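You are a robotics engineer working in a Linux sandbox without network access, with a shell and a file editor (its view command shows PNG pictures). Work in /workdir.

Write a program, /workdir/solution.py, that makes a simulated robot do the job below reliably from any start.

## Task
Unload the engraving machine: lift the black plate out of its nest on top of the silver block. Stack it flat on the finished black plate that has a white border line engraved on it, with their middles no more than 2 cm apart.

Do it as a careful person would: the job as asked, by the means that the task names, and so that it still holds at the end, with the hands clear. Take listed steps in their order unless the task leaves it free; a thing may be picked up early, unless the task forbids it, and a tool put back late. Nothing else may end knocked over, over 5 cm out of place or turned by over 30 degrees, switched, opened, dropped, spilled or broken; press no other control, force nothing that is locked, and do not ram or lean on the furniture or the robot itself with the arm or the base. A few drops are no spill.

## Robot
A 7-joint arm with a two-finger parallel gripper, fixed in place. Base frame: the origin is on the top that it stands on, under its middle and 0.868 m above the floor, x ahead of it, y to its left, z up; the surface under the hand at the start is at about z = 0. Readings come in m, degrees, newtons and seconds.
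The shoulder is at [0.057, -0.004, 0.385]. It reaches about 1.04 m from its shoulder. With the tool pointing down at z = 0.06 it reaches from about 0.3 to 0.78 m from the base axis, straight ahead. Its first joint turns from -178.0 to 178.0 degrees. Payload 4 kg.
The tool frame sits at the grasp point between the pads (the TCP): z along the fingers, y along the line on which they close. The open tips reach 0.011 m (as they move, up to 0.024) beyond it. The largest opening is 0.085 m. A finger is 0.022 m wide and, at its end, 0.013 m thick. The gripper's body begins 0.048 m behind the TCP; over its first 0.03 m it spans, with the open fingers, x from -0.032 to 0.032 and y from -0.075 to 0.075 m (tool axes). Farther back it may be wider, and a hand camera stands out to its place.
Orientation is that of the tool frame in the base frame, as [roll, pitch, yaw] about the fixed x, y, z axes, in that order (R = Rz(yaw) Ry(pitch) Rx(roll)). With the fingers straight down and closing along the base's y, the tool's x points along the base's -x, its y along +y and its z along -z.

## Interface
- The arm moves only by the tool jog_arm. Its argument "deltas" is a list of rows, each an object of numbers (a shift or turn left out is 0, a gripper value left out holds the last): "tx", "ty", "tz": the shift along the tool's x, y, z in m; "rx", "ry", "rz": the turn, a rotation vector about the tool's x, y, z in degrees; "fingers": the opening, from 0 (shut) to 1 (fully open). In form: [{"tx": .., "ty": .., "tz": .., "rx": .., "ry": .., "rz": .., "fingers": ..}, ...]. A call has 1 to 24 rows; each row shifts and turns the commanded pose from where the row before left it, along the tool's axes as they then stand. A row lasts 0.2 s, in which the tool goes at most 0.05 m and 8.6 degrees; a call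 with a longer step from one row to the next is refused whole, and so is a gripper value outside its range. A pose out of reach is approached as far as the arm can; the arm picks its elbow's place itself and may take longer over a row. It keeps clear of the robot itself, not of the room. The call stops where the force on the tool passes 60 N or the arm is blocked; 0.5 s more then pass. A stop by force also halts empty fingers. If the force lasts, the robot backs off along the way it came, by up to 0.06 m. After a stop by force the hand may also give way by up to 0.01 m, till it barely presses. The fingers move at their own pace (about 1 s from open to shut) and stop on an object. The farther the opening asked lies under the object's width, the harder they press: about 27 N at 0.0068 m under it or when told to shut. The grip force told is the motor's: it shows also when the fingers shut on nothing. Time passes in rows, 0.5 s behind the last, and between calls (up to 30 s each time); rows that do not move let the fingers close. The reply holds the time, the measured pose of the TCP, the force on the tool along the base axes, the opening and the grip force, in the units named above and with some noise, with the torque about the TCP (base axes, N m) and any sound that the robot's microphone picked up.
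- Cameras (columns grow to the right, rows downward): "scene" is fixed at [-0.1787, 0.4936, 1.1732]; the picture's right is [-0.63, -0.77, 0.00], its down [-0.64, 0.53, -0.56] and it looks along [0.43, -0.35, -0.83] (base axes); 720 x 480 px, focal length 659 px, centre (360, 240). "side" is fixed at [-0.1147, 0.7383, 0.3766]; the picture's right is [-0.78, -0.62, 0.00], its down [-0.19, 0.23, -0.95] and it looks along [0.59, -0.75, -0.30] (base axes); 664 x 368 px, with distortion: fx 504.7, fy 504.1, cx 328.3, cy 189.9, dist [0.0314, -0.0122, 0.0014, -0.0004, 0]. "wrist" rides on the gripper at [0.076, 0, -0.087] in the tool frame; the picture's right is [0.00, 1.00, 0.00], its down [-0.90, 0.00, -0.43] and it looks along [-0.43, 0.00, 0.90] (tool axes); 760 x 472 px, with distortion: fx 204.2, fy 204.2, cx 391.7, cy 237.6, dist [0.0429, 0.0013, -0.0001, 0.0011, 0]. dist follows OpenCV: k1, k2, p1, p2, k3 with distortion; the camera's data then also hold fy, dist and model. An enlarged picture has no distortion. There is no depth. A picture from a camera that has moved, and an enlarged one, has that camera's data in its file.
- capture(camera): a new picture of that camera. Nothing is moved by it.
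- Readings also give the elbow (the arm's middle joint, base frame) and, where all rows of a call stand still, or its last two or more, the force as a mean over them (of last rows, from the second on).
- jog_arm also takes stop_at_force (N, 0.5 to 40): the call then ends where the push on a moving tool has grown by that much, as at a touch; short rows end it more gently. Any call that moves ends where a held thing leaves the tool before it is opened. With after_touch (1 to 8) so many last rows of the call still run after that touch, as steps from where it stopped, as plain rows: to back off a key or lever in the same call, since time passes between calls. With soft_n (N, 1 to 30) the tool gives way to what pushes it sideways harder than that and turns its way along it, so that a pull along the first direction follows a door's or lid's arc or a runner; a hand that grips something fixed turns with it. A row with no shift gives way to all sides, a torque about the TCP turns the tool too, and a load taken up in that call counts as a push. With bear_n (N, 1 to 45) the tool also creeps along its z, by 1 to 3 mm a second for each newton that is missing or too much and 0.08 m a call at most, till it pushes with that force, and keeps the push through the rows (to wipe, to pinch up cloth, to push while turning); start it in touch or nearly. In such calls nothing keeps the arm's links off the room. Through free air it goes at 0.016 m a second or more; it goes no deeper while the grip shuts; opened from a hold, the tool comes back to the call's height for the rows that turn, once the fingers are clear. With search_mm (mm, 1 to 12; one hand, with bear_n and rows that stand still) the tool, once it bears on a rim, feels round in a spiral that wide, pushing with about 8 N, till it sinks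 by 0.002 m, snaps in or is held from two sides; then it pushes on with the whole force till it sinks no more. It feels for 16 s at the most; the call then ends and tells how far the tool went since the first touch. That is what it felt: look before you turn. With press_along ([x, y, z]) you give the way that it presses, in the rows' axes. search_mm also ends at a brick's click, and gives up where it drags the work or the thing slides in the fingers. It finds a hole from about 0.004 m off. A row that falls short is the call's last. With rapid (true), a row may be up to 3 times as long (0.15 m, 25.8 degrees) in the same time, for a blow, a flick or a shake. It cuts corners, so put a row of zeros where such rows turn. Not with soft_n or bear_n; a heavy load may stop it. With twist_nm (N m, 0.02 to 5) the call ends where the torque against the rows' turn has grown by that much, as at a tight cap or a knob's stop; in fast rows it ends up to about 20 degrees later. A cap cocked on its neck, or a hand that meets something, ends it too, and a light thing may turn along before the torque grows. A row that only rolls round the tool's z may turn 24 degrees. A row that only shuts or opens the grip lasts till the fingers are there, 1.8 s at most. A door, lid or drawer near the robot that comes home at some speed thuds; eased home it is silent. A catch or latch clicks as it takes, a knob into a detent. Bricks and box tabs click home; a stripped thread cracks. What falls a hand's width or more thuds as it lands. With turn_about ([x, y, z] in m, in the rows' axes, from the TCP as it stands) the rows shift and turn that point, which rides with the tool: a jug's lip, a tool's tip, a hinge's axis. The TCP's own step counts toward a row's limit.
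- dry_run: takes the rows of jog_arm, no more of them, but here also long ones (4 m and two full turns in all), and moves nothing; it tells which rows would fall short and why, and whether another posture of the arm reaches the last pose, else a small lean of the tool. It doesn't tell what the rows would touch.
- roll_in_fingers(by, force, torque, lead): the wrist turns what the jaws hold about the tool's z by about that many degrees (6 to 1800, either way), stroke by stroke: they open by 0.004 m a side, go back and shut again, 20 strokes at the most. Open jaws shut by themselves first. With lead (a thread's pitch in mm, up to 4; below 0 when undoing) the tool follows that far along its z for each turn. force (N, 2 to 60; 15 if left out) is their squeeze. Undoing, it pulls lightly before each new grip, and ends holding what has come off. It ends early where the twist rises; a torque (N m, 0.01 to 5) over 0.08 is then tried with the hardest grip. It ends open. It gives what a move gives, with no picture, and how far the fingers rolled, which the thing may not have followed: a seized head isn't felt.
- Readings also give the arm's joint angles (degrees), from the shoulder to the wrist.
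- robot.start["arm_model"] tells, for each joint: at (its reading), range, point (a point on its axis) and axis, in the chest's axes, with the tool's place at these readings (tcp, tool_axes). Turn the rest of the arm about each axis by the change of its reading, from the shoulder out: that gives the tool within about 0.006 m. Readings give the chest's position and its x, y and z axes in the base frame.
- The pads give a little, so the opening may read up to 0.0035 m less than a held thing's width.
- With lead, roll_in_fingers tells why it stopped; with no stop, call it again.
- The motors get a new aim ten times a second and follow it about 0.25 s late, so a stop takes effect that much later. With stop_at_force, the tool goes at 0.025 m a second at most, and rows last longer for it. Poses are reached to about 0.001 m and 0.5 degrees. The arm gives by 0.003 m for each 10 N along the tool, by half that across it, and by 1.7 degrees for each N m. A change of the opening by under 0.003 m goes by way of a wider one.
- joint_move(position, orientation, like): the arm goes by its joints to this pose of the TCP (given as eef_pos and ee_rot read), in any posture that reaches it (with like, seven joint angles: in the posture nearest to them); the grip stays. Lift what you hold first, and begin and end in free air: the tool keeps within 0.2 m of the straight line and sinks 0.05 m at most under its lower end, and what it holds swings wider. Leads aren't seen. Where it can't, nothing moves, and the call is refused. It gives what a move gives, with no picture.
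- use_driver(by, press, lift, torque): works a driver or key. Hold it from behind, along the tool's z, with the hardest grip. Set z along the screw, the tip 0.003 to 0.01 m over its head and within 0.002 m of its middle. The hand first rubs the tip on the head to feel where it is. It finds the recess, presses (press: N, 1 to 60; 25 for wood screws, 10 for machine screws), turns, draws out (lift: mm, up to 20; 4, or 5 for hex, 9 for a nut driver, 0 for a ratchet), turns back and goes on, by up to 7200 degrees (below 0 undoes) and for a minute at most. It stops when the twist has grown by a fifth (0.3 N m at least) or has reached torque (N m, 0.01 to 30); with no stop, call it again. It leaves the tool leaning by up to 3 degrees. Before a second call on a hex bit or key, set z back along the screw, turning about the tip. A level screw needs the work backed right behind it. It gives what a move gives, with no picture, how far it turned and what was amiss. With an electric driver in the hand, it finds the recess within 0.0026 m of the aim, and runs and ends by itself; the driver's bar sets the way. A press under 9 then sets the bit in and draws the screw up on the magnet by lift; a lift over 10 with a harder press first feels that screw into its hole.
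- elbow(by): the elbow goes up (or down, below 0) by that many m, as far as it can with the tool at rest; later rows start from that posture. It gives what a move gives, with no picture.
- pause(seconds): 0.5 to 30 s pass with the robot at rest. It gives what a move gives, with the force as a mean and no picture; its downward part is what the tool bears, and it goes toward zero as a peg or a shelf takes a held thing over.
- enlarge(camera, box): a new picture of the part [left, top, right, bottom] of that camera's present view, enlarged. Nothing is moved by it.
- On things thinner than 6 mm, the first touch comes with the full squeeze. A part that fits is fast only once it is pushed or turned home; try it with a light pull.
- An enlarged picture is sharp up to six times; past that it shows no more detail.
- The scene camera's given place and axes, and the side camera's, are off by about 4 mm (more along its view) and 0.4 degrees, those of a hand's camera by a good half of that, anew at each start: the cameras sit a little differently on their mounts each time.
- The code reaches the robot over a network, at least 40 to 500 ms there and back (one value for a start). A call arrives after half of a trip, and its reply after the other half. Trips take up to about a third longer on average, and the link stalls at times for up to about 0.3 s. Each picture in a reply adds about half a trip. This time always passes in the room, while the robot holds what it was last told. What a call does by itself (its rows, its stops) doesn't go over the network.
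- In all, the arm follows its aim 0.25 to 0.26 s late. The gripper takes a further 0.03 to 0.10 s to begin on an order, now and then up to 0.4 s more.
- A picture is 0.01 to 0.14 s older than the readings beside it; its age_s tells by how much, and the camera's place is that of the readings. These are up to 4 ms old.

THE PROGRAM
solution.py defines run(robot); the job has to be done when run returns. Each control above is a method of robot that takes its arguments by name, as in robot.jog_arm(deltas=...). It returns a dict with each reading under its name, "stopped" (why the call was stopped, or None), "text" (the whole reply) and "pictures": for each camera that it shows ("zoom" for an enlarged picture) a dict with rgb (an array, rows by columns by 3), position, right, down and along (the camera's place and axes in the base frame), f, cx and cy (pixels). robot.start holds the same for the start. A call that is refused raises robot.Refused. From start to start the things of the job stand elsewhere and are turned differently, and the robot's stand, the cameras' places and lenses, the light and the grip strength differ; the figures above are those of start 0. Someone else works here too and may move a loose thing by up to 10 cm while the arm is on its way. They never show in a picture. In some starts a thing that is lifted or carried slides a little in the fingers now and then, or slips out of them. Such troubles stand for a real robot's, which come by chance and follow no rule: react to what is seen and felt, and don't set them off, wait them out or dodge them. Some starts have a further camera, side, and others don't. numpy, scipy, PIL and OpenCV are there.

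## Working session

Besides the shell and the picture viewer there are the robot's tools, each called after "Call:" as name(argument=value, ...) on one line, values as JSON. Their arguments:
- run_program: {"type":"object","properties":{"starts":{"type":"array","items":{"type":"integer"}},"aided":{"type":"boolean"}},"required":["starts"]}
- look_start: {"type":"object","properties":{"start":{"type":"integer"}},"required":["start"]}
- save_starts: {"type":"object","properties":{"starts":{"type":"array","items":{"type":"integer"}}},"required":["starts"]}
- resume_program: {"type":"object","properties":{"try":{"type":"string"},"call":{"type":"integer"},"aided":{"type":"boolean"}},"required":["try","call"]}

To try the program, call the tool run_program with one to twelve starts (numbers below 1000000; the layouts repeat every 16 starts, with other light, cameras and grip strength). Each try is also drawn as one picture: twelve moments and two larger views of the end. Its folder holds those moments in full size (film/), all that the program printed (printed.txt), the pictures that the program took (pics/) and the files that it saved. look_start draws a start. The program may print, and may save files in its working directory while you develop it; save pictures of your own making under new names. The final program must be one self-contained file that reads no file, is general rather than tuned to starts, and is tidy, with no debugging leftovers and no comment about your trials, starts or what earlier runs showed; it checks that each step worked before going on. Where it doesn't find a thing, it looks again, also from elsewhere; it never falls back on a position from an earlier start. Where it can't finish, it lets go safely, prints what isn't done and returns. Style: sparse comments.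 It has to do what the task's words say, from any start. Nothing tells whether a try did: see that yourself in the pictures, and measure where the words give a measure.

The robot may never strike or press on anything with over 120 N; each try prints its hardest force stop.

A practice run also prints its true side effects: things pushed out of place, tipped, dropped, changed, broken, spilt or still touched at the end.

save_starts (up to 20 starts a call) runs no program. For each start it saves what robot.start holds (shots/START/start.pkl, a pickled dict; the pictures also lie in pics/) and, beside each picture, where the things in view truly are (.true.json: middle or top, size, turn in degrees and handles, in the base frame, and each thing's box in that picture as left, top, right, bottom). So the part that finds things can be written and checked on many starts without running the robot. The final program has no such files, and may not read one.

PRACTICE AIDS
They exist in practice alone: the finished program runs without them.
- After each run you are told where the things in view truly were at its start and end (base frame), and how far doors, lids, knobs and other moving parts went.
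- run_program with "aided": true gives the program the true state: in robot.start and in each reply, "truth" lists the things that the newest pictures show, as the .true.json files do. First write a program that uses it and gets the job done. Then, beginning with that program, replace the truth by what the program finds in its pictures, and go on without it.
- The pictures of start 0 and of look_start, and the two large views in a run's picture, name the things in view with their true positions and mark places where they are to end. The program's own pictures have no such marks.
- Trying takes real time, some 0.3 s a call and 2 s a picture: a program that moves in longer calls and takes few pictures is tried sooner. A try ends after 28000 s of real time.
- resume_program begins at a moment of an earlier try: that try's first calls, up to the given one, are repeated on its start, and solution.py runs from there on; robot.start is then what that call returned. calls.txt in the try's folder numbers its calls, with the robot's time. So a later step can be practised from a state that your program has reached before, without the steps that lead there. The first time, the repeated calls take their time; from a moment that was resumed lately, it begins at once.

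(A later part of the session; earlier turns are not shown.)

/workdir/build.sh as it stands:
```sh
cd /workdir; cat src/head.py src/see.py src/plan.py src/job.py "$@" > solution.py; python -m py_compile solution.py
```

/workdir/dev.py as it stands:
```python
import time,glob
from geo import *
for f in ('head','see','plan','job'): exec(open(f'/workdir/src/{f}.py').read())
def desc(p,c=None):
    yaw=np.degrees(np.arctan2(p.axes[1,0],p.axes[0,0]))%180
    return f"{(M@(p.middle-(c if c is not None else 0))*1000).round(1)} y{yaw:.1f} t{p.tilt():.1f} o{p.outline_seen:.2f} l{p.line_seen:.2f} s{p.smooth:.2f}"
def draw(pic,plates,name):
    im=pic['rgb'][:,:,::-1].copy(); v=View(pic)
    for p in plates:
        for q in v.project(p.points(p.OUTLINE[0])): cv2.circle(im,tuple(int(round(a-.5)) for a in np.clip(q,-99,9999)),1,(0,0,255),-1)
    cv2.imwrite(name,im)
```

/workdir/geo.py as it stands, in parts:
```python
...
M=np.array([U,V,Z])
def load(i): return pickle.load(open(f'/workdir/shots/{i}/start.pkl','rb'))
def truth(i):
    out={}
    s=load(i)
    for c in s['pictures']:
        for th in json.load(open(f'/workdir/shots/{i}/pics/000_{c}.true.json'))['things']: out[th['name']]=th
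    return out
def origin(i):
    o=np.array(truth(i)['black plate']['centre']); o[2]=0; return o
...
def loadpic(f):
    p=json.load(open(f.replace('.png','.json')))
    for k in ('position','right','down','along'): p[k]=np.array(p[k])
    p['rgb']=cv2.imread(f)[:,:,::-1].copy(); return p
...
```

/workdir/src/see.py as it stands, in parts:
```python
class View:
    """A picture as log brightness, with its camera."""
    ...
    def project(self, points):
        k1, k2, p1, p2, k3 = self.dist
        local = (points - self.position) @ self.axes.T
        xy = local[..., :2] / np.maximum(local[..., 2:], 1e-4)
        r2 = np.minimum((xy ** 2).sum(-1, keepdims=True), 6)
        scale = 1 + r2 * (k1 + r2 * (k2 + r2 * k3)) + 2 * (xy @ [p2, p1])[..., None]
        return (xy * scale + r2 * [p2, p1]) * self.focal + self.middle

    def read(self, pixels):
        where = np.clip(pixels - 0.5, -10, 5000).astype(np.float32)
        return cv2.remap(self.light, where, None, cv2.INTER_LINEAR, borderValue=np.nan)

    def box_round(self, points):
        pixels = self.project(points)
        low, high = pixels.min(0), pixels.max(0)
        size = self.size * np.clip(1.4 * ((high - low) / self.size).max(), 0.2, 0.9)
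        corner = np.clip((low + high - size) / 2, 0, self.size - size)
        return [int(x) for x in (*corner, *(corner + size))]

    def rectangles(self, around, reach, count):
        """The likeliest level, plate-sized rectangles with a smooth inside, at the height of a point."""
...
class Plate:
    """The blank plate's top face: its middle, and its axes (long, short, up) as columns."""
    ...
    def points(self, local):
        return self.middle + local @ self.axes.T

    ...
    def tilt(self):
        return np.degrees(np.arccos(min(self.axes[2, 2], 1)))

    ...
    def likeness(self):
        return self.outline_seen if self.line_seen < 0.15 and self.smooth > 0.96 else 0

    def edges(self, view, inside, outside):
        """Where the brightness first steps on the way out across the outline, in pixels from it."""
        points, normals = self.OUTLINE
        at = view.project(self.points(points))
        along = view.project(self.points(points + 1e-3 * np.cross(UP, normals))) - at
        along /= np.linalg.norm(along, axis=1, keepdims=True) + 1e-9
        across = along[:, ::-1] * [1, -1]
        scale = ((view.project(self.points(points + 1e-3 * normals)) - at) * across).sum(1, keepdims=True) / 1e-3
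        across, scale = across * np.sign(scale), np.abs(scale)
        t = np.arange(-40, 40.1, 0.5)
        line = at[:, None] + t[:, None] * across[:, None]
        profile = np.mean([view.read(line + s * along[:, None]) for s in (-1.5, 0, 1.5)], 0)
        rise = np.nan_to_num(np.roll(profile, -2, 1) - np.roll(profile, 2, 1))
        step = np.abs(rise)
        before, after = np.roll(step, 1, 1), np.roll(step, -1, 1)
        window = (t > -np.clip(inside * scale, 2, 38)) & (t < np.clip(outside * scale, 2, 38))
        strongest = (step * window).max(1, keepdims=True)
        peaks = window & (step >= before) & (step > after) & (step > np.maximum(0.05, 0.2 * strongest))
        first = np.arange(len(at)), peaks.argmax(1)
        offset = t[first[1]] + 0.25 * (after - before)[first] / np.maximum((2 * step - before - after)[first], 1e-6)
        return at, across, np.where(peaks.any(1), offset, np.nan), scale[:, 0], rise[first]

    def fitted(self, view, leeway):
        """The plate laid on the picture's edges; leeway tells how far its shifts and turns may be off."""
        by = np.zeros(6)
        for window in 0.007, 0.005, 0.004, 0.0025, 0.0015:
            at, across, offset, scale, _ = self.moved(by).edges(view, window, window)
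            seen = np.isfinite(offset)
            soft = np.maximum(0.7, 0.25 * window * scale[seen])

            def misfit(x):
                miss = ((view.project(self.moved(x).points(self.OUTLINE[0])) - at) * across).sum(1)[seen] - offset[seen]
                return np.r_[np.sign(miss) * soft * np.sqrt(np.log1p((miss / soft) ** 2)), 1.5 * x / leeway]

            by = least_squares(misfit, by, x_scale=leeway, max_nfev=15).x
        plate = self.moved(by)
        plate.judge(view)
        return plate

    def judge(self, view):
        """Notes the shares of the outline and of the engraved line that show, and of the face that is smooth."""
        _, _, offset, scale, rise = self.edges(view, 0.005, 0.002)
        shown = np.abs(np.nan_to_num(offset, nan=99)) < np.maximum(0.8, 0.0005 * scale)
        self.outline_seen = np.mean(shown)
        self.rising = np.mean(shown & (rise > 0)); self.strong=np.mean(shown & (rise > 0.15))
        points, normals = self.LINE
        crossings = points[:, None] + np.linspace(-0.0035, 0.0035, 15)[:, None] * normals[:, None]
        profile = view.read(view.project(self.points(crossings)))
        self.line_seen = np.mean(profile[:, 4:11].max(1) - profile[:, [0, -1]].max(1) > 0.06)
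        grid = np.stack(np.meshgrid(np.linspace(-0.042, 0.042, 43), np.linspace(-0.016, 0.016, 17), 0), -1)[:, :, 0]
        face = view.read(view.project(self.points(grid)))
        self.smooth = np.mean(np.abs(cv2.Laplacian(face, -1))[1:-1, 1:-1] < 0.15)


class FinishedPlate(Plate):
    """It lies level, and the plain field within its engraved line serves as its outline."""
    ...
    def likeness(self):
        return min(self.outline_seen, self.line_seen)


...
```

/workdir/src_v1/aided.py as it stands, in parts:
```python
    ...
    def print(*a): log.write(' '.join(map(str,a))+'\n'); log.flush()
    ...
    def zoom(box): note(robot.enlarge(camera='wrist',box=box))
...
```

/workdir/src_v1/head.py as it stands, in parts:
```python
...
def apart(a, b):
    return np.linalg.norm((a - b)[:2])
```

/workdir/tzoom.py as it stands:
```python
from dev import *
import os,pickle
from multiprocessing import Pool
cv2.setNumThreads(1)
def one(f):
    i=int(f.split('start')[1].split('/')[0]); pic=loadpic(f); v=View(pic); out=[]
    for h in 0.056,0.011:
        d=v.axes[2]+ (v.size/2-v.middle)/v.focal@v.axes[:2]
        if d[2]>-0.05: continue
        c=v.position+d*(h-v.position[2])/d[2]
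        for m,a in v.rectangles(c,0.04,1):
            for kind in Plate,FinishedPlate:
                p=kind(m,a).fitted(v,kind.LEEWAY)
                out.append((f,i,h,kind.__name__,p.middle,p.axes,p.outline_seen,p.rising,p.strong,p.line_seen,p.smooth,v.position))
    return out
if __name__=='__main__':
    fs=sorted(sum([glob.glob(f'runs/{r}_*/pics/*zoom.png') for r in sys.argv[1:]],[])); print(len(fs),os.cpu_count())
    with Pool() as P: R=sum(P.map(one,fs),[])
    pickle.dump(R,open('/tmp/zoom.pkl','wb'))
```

```bash
cd /workdir; cat > tz2.py <<'E'
from dev import *
R=pickle.load(open('/tmp/zoom.pkl','rb')); T={i:truth(i) for i in {r[1] for r in R}}
rows={k:[] for k in ('bt','bf','ft','ff')}
for f,i,h,k,m,a,o,ri,st,l,s,cam in R:
    p=Plate(m,a); n=np.array(T[i]['black plate']['centre']); e=np.array(T[i]['engraved plate']['centre'])+[0,0,.0035]
    far=np.linalg.norm(cam-m)>0.5
    loc=M@(m-n*[1,1,0]); txt=f"{f[5:8]}_{i}/{f[-12:-9]} {'F' if far else 'w'} {(loc*1000).round().astype(int)} t{p.tilt():.0f} y{np.degrees(np.arctan2(a[1,0],a[0,0]))%180:.0f} o{o:.2f} r{ri:.2f} st{st:.2f} l{l:.2f}"
    if k=='Plate':
        if l>.15 or s<.96: continue
        true=(apart(m,n)<0.05 and h>.03) or (apart(m,e)<0.03 and h<.03)
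        rows['bt' if true else 'bf'].append((o,ri,txt))
    elif h<.03:
        true=apart(m,e)<0.03
        if true and not far: txt+=f" err {(M@(m-e)*1000).round(1)}"
        rows['ft' if true else 'ff'].append((min(o,l),ri,txt))
print({k:len(v) for k,v in rows.items()})
print('blank true, lowest rising'); [print(' ',r[2]) for r in sorted([r for r in rows['bt'] if r[0]>.55],key=lambda r:r[1])[:12]]
print('blank false, highest rising'); [print(' ',r[2]) for r in sorted(rows['bf'],key=lambda r:-r[1])[:10]]
print('blank false, highest o'); [print(' ',r[2]) for r in sorted(rows['bf'],key=lambda r:-r[0])[:8]]
print('fin true'); [print(' ',r[2]) for r in sorted([r for r in rows['ft'] if r[0]>.3],key=lambda r:r[0])[::2][:22]]
print('fin false'); [print(' ',r[2]) for r in sorted(rows['ff'],key=lambda r:-r[0])[:4]]
E
python tz2.py
```

```text
{'bt': 71, 'bf': 309, 'ft': 93, 'ff': 323}
blank true, lowest rising
  014_1/090 F [  2 -12   3] t2 y43 o0.63 r0.26 st0.23 l0.00
  014_1/160 F [  2 -12   3] t2 y43 o0.62 r0.26 st0.23 l0.00
  014_1/047 w [-45  -1  56] t9 y133 o0.68 r0.54 st0.47 l0.00
  014_40/144 w [-543 -166   10] t20 y136 o0.57 r0.56 st0.54 l0.12
  012_19/002 F [ 2 11 58] t1 y135 o0.89 r0.60 st0.57 l0.00
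  014_10/010 F [13 -4 49] t0 y135 o0.86 r0.62 st0.59 l0.00
  014_1/050 w [-44  -1  58] t6 y133 o0.67 r0.66 st0.63 l0.00
  014_40/003 F [ 5 -4 39] t1 y135 o0.77 r0.77 st0.75 l0.03
  012_19/020 w [ 2 -2 52] t0 y135 o0.86 r0.82 st0.80 l0.00
  012_23/022 w [ 0  1 53] t0 y135 o0.89 r0.83 st0.82 l0.00
  014_10/028 w [ 2  0 52] t0 y135 o0.88 r0.83 st0.82 l0.00
  012_11/023 w [ 1 -2 59] t0 y135 o0.90 r0.84 st0.82 l0.00
blank false, highest rising
  012_11/002 F [18 -8 42] t0 y135 o1.00 r1.00 st1.00 l0.00
  012_23/002 F [18 -5 41] t0 y135 o1.00 r1.00 st1.00 l0.00
  014_0/054 w [ -1 -26  56] t4 y134 o1.00 r1.00 st1.00 l0.00
  014_14/002 F [10 -7 49] t0 y135 o1.00 r1.00 st1.00 l0.00
  014_16/002 F [19  8 59] t1 y135 o1.00 r1.00 st1.00 l0.00
  014_40/121 w [-576  -81   19] t5 y133 o1.00 r1.00 st1.00 l0.00
  014_40/126 w [-575  -82   19] t5 y133 o1.00 r1.00 st1.00 l0.00
  014_40/121 w [-575  -82   19] t5 y133 o0.99 r0.99 st0.99 l0.00
  014_28/021 F [ 27 -20  44] t1 y135 o0.98 r0.98 st0.97 l0.00
  014_1/002 F [ 6  3 42] t0 y135 o0.96 r0.96 st0.96 l0.00
blank false, highest o
  012_11/002 F [18 -8 42] t0 y135 o1.00 r1.00 st1.00 l0.00
  012_23/002 F [18 -5 41] t0 y135 o1.00 r1.00 st1.00 l0.00
  014_0/054 w [ -1 -26  56] t4 y134 o1.00 r1.00 st1.00 l0.00
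  014_14/002 F [10 -7 49] t0 y135 o1.00 r1.00 st1.00 l0.00
  014_16/002 F [19  8 59] t1 y135 o1.00 r1.00 st1.00 l0.00
  014_40/121 w [-576  -81   19] t5 y133 o1.00 r1.00 st1.00 l0.00
  014_40/126 w [-575  -82   19] t5 y133 o1.00 r1.00 st1.00 l0.00
  014_40/121 w [-575  -82   19] t5 y133 o0.99 r0.99 st0.99 l0.00
fin true
  014_1/204 F [-533 -156    2] t0 y133 o0.40 r0.34 st0.34 l0.43
  014_1/200 F [-537 -155    5] t0 y133 o0.43 r0.36 st0.36 l0.42
  014_1/130 F [-538 -155    5] t0 y133 o0.43 r0.36 st0.36 l0.43
  014_16/046 w [-543 -141   15] t0 y135 o0.64 r0.64 st0.64 l0.52 err [8.5 1.7 3.2]
  014_72/048 w [-537 -164    6] t0 y135 o0.65 r0.64 st0.64 l0.54 err [13.7  1.  -5.7]
  014_40/182 w [-535 -172   17] t0 y136 o0.60 r0.59 st0.59 l0.69 err [15.6 -7.5  5. ]
  014_40/147 w [-543 -167   14] t0 y138 o0.62 r0.62 st0.62 l0.81 err [ 7.8 -2.2  2.2]
  014_40/091 w [-542 -166   17] t0 y135 o0.63 r0.62 st0.62 l0.66 err [ 9.3 -1.1  5.1]
  014_40/144 w [-551 -159   19] t0 y137 o0.67 r0.63 st0.63 l0.88 err [-0.5  5.5  7.4]
  014_14/106 F [-545 -159    5] t0 y135 o0.78 r0.77 st0.77 l0.89
  014_14/174 F [-545 -159    5] t0 y135 o0.79 r0.77 st0.77 l0.89
  014_14/104 F [-545 -159    5] t0 y135 o0.80 r0.79 st0.79 l0.89
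  014_14/177 F [-545 -159    5] t0 y135 o0.81 r0.79 st0.79 l0.89
  014_10/008 F [-589 -200    7] t0 y135 o0.98 r0.98 st0.98 l1.00
  014_0/012 F [-544 -151    8] t0 y135 o0.99 r0.99 st0.99 l1.00
  012_11/048 w [-551 -136   15] t0 y135 o1.00 r1.00 st1.00 l1.00 err [ 0.2 -2.5  3.3]
  012_23/004 F [-603 -192    7] t0 y135 o1.00 r1.00 st1.00 l1.00
  014_0/128 w [-553 -147   12] t0 y135 o1.00 r1.00 st1.00 l1.00 err [-1.3 -3.8  0.2]
  014_0/130 w [-553 -147   11] t0 y135 o1.00 r1.00 st1.00 l1.00 err [-1.2 -3.8 -0.1]
  014_0/152 F [-544 -151    8] t0 y135 o1.00 r1.00 st1.00 l1.00
  014_0/194 w [-553 -147   12] t0 y135 o1.00 r1.00 st1.00 l1.00 err [-1.6 -3.8  0.2]
  014_0/196 w [-553 -147   12] t0 y135 o1.00 r1.00 st1.00 l1.00 err [-1.6 -3.7  0.2]
fin false
  014_0/182 F [-68   7  17] t0 y46 o0.48 r0.42 st0.35 l0.49
  014_0/183 F [-81   4  21] t0 y46 o0.47 r0.42 st0.37 l0.51
  014_40/193 w [-469 -190  -36] t0 y45 o0.48 r0.48 st0.47 l0.46
  014_0/116 F [-70  -8  17] t0 y47 o0.52 r0.39 st0.37 l0.45
```

```bash
cd /workdir; python - <<'E'
s=open('src/see.py').read()
s=s.replace("t = np.arange(-40, 40.1, 0.5)","t = np.arange(-62, 62.1, 0.5)").replace("window = (t > -np.clip(inside * scale, 2, 38)) & (t < np.clip(outside * scale, 2, 38))","window = (t > -np.clip(inside * scale, 2, 60)) & (t < np.clip(outside * scale, 2, 60))")
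s=s.replace('''    def fitted(self, view, leeway):
        """The plate laid on the picture's edges; leeway tells how far its shifts and turns may be off."""
        by = np.zeros(6)
        for window in 0.007, 0.005, 0.004, 0.0025, 0.0015:''','''    def fitted(self, view, leeway, widest=0.016):
        """The plate laid on the picture's edges; leeway tells how far its shifts and turns may be off."""
        by = np.zeros(6)
        for window in np.geomspace(widest, 0.0015, 6):''')
open('src/see.py','w').write(s)
s=open('tz2.py').read()
s=s.replace("true=(apart(m,n)<0.05 and h>.03) or (apart(m,e)<0.03 and h<.03)","""y=np.degrees(np.arctan2(a[1,0],a[0,0]))%180
        true=abs(y-135)<8 and (apart(m,n)<0.06 or (i==40 and apart(m,e)<.1) or (not far and apart(m,e)<.02))
        if true and (h>.03)!=(apart(m,n)<.06): continue""")
s=s.replace("[::2][:22]","[:14]").replace("[:12]]","[:8]]")
open('tz2.py','w').write(s)
E
OMP_NUM_THREADS=1 python tzoom.py 012 014; python tz2.py
```

```text
418 2
{'bt': 75, 'bf': 353, 'ft': 85, 'ff': 331}
blank true, lowest rising
  014_40/141 w [-567  -83   30] t15 y137 o0.58 r0.53 st0.52 l0.00
  014_1/047 w [-45  -1  56] t9 y133 o0.68 r0.54 st0.47 l0.00
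  012_19/002 F [ 2 11 58] t1 y135 o0.89 r0.60 st0.57 l0.00
  014_10/010 F [13 -4 49] t0 y135 o0.86 r0.62 st0.59 l0.00
  014_40/119 w [-508 -160  -47] t11 y133 o0.64 r0.64 st0.64 l0.00
  014_40/120 w [-508 -160  -47] t11 y133 o0.65 r0.65 st0.65 l0.00
  014_40/102 w [-541 -182   -7] t15 y135 o0.67 r0.66 st0.66 l0.13
  014_40/144 w [-545 -179  -12] t13 y138 o0.68 r0.67 st0.67 l0.03
blank false, highest rising
  014_16/004 F [-632  -34  -86] t6 y138 o0.85 r0.85 st0.85 l0.00
  012_23/004 F [-679 -113  -92] t7 y138 o0.80 r0.80 st0.80 l0.00
  012_11/048 w [-537 -166  -27] t8 y136 o0.77 r0.77 st0.77 l0.00
  014_1/004 F [-538 -169  -83] t20 y135 o0.77 r0.77 st0.77 l0.00
  014_10/054 w [-575 -226  -35] t9 y135 o0.77 r0.77 st0.77 l0.00
  014_16/062 w [-538 -174  -30] t9 y136 o0.77 r0.77 st0.77 l0.00
  012_23/045 w [-588 -227  -33] t9 y136 o0.76 r0.76 st0.76 l0.00
  014_0/129 w [-508 -146  -58] t11 y134 o0.70 r0.70 st0.70 l0.00
  014_0/131 w [-508 -145  -58] t11 y134 o0.70 r0.70 st0.70 l0.00
  014_0/195 w [-508 -145  -58] t12 y134 o0.70 r0.70 st0.70 l0.00
blank false, highest o
  014_1/090 F [ -1 -12   2] t6 y43 o0.87 r0.57 st0.52 l0.00
  014_1/160 F [  2 -12   1] t6 y43 o0.87 r0.57 st0.53 l0.00
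  014_1/090 F [  2 -12   1] t6 y43 o0.86 r0.56 st0.53 l0.00
  014_16/004 F [-632  -34  -86] t6 y138 o0.85 r0.85 st0.85 l0.00
  012_23/004 F [-679 -113  -92] t7 y138 o0.80 r0.80 st0.80 l0.00
  012_11/048 w [-537 -166  -27] t8 y136 o0.77 r0.77 st0.77 l0.00
  014_1/004 F [-538 -169  -83] t20 y135 o0.77 r0.77 st0.77 l0.00
  014_10/054 w [-575 -226  -35] t9 y135 o0.77 r0.77 st0.77 l0.00
fin true
  014_40/179 w [-537 -163   54] t0 y148 o0.31 r0.25 st0.18 l0.41 err [14.   2.  42.7]
  014_1/200 F [-533 -156    2] t0 y133 o0.41 r0.34 st0.34 l0.43
  014_1/204 F [-535 -156    3] t0 y133 o0.41 r0.35 st0.34 l0.43
  014_1/130 F [-538 -155    5] t0 y133 o0.42 r0.36 st0.36 l0.44
  014_1/134 F [-541 -154    7] t0 y134 o0.42 r0.36 st0.36 l0.43
  014_72/067 w [-579 -166   64] t0 y135 o0.70 r0.70 st0.70 l0.43 err [-28.6  -1.7  52.5]
  014_72/065 w [-580 -166   64] t0 y135 o0.70 r0.70 st0.70 l0.44 err [-28.7  -1.6  52.6]
  014_40/068 w [-573 -178   69] t0 y133 o0.65 r0.65 st0.65 l0.46 err [-22.2 -13.4  57.6]
  014_40/070 w [-573 -178   69] t0 y133 o0.65 r0.65 st0.65 l0.46 err [-22.2 -13.4  57.6]
  014_40/095 w [-538 -192   58] t0 y135 o0.46 r0.45 st0.44 l0.53 err [ 12.4 -27.2  46.8]
  014_40/162 w [-573 -163   72] t0 y139 o0.65 r0.65 st0.65 l0.60 err [-22.3   1.7  60.6]
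  014_40/164 w [-573 -163   72] t0 y139 o0.65 r0.65 st0.65 l0.60 err [-22.3   1.7  60.6]
  014_40/144 w [-551 -159   19] t0 y137 o0.66 r0.63 st0.63 l0.87 err [-0.4  5.4  7.3]
  014_14/175 F [-545 -159    5] t0 y135 o0.76 r0.75 st0.75 l0.89
fin false
  014_1/002 F [-278  -66  246] t0 y135 o0.68 r0.67 st0.67 l0.70
  014_14/002 F [-126   71  181] t0 y135 o0.67 r0.67 st0.67 l0.69
  014_16/002 F [-285  -26  243] t0 y135 o0.88 r0.70 st0.70 l0.67
  014_10/030 w [167  -1 -65] t0 y45 o0.58 r0.58 st0.58 l0.66
```

```bash
cd /workdir; python - <<'E'
s=open('src/see.py').read()
s=s.replace("""        self.outline_seen = np.mean(shown)
        self.rising = np.mean(shown & (rise > 0)); self.strong=np.mean(shown & (rise > 0.15))
""","""        self.outline_seen = np.mean(shown * np.where(rise > 0, 1, 0.7))
""")
open('src/see.py','w').write(s)
E
cat > tnest.py <<'E'
from dev import *
from multiprocessing import Pool
cv2.setNumThreads(1)
def zoom(pic,box):
    v=View(pic); W,H=v.size; k=W/(box[2]-box[0])
    z=dict(pic); z.pop('dist',None); z['f']=z['fy']=pic['f']*k; z['cx']=(pic['cx']-box[0])*k; z['cy']=(pic['cy']-box[1])*k
    x,y=np.meshgrid(np.arange(W)+.5,np.arange(H)+.5)
    P=v.position+np.stack([(x-z['cx'])/z['f'],(y-z['cy'])/z['f'],1+0*x],-1)@v.axes
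    z['rgb']=cv2.remap(pic['rgb'],(v.project(P)-.5).astype(np.float32),None,cv2.INTER_CUBIC); return z
def one(i):
    s=load(i); n=origin(i)+[0,0,.056]; out=[]
    for cam,pic in s['pictures'].items():
        v=View(pic)
        for m,a in v.rectangles(np.array([0.6,0,.056]),0.45,5):
            g=Plate(m,a); p=g.fitted(View(zoom(pic,v.box_round(g.points(g.OUTLINE[0])))),g.LEEWAY)
            y=np.degrees(np.arctan2(p.axes[1,0],p.axes[0,0]))%180
            out.append((i,cam,apart(m,n)<.04 and abs(y-135)<8,p.likeness(),p.tilt(),p.middle[2],desc(p,origin(i))))
    return out
if __name__=='__main__':
    with Pool() as P: R=sum(P.map(one,range(92)),[])
    pickle.dump(R,open('/tmp/nest.pkl','wb'))
    F=sorted([r for r in R if not r[2] and r[4]<5 and abs(r[5]-.056)<.05],key=lambda r:-r[3])
    for r in F[:10]: print('false',r[0],r[1],r[6])
    for cam in 'scene','side','wrist':
        b=np.array([max([r[3] for r in R if r[0]==i and r[1]==cam and r[2] and r[4]<5 and abs(r[5]-.056)<.05]+[0]) for i in range(92)])
        print(cam,np.percentile(b,[5,10,25,50,75]).round(2),[(i,float(b[i].round(2))) for i in range(92) if b[i]<.75] if cam=='scene' else '')
E
time OMP_NUM_THREADS=1 python tnest.py
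```

```text
false 82 side [15.1  4.6 62.4] y134.0 t1.4 o0.64 l0.00 s1.00
false 82 side [21.   6.5 61. ] y134.1 t1.3 o0.64 l0.00 s1.00
false 84 side [-593.7   56.    71.9] y135.5 t0.8 o0.62 l0.00 s1.00
false 49 side [-606.6   36.6   80.2] y134.8 t0.4 o0.61 l0.00 s1.00
false 36 side [-601.3   52.6   79.6] y134.6 t0.4 o0.59 l0.00 s1.00
false 2 side [-600.3  -77.3   93.7] y134.7 t0.7 o0.58 l0.00 s1.00
false 62 side [-665.5    5.6   96.8] y132.6 t3.3 o0.57 l0.00 s1.00
false 49 side [-604.5  -81.    77.7] y135.7 t0.7 o0.54 l0.05 s1.00
false 37 side [-651.7  -15.1   94.7] y133.5 t1.8 o0.54 l0.02 s1.00
false 65 wrist [-264.   -94.7   64.2] y46.4 t1.8 o0.54 l0.00 s1.00
scene [0.   0.   0.14 0.44 0.55] [(0, 0.0), (1, 0.3), (2, 0.54), (3, 0.29), (4, 0.0), (5, 0.35), (6, 0.45), (7, 0.0), (8, 0.5), (9, 0.47), (10, 0.0), (11, 0.44), (12, 0.73), (13, 0.22), (14, 0.64), (15, 0.0), (16, 0.59), (17, 0.64), (18, 0.21), (19, 0.55), (20, 0.5), (21, 0.0), (22, 0.67), (23, 0.49), (24, 0.38), (25, 0.58), (26, 0.55), (27, 0.71), (28, 0.0), (29, 0.54), (30, 0.35), (31, 0.48), (32, 0.0), (33, 0.58), (34, 0.29), (35, 0.63), (36, 0.0), (37, 0.31), (38, 0.63), (39, 0.53), (40, 0.0), (41, 0.36), (42, 0.45), (43, 0.66), (45, 0.54), (46, 0.5), (47, 0.65), (48, 0.0), (49, 0.48), (50, 0.0), (51, 0.65), (52, 0.0), (53, 0.36), (54, 0.43), (55, 0.32), (56, 0.25), (57, 0.35), (58, 0.18), (59, 0.0), (60, 0.67), (61, 0.68), (62, 0.41), (63, 0.0), (64, 0.51), (65, 0.0), (66, 0.0), (67, 0.51), (68, 0.7), (69, 0.26), (70, 0.51), (71, 0.59), (72, 0.0), (73, 0.48), (74, 0.35), (75, 0.0), (76, 0.41), (77, 0.6), (78, 0.24), (79, 0.53), (80, 0.0), (81, 0.52), (82, 0.52), (83, 0.7), (84, 0.48), (85, 0.0), (86, 0.55), (87, 0.69), (88, 0.0), (89, 0.3), (90, 0.0), (91, 0.59)]
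side [0.   0.27 0.39 0.49 0.58] 
wrist [0. 0. 0. 0. 0.] 
real	8m11.545s
user	13m56.557s
sys	1m36.251s
```

```bash
cd /workdir; python - <<'E'
from dev import *
R=pickle.load(open('/tmp/zoom.pkl','rb')); seen=set()
for f,i,h,k,m,a,o,ri,st,l,s,cam in R:
    if k=='FinishedPlate' and h<.03 and min(o,l)>.9 and np.linalg.norm(cam-m)<.45:
        key=(i,tuple(cam.round(2)))
        if key in seen: continue
        seen.add(key)
        v=View(loadpic(f)); p=Plate(m,a).fitted(v,FinishedPlate.LEEWAY,0.004); e=np.array(truth(i)['engraved plate']['centre'])+[0,0,.0035]
        print(f[5:],'line',(M@(m-e)*1000).round(1),'outline',(M@(p.middle-e)*1000).round(1),round(p.outline_seen,2),'range',np.linalg.norm(cam-m).round(2))
E
tail -5 runs/014_start40/log.txt | cut -c1-150
```

```text
012_start11/pics/004_zoom.png line [-3.3 -0.1  2.8] outline [-2.4 -0.5  0.8] 0.87 range 0.36
012_start11/pics/048_zoom.png line [ 0.2 -2.5  3.3] outline [ 0.8 -3.5  1.8] 0.62 range 0.21
012_start19/pics/004_zoom.png line [-0.1  1.4 -3.7] outline [ 0.   1.1 -5.4] 0.88 range 0.37
012_start19/pics/047_zoom.png line [ 0.4 -3.1 -3.7] outline [ 0.8 -3.8 -4.7] 0.75 range 0.21
012_start23/pics/045_zoom.png line [ 0.1 -0.1 -3.3] outline [ 0.6 -1.  -4.6] 0.73 range 0.21
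014_start0/pics/128_zoom.png line [-1.3 -3.8  0.2] outline [-0.4 -3.8 -1.4] 0.95 range 0.22
014_start1/pics/004_zoom.png line [ 1.1 -0.2 -1.9] outline [ 1.2 -0.4 -3. ] 0.98 range 0.42
014_start1/pics/118_zoom.png line [-0.2 -1.1 -0.7] outline [ 0.7 -1.1 -2.4] 0.95 range 0.22
014_start10/pics/012_zoom.png line [-0.2  1.  -4. ] outline [-0.1  0.5 -6.4] 0.7 range 0.37
014_start10/pics/054_zoom.png line [-0.1  0.  -4. ] outline [ 0.5 -1.1 -5.6] 0.56 range 0.21
014_start14/pics/004_zoom.png line [ 0.9  0.5 -2.2] outline [ 1.1  0.2 -3.6] 0.87 range 0.37
014_start14/pics/091_zoom.png line [-0.4 -0.8 -0.3] outline [ 0.4 -0.8 -1.6] 0.96 range 0.22
014_start16/pics/046_zoom.png line [-1.   0.   1.1] outline [-0.6 -0.8  0.1] 0.82 range 0.21
014_start16/pics/062_zoom.png line [-1.  -0.4  0.6] outline [-0.6 -1.  -0.3] 0.83 range 0.22
014_start40/pics/005_zoom.png line [-3.   0.4  0.5] outline [-3.   0.8 -1.5] 0.83 range 0.38
014_start40/pics/046_zoom.png line [ 0.3 -1.4  3. ] outline [ 0.9 -2.2  1.8] 0.72 range 0.21
014_start40/pics/050_zoom.png line [ 0.2 -1.4  3.1] outline [ 0.7 -2.4  1.7] 0.69 range 0.21
014_start40/pics/091_zoom.png line [-0.5 -2.5  3.1] outline [-0.2 -3.2  2. ] 0.59 range 0.19
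014_start40/pics/102_zoom.png line [-0.5 -2.5  2.8] outline [ 0.1 -3.3  1.4] 0.65 range 0.19
014_start40/pics/119_zoom.png line [-0.6 -1.9  3.8] outline [ 0.3 -1.7  2.2] 0.94 range 0.2
014_start40/pics/182_zoom.png line [ 6.  -9.2  2.9] outline [  6.5 -10.3   1.5] 0.64 range 0.21
014_start40/pics/185_zoom.png line [ 6.  -9.3  2.9] outline [  6.6 -10.3   1.3] 0.62 range 0.2
014_start72/pics/048_zoom.png line [ 3.3  0.2 -6.8] outline [ 3.7 -0.4 -7.8] 0.76 range 0.21
   fit [-21.6 521.6   6.8] y136.4 t0.3 o0.96 l1.00 s1.00
221.4 touch<put_down<let_go [-73.  513.1  35.8] j3 -2.9 gap73@10 F [-0.3  0.4 -0.4] w 0.0604 27.2 stopped in row 24: the force on the tool changed by 
222.2 jog<put_down<let_go [-72.8 513.3  37.2] j3 -2.9 gap73@10 F [-0.1  0.3 -0.3] w 0.0604 27.2  
223.5 fingers<put_down<let_go [-72.8 513.4  37.6] j3 -2.9 gap73@10 F [-0.8 -0.6 -0.2] w 0.0853 0.1  
224.9 jog<put_down<let_go [-73.1 512.9  77.8] j3 -2.9 gap72@10 F [-0.2  0.2  1.2] w 0.0853 0.1  
```

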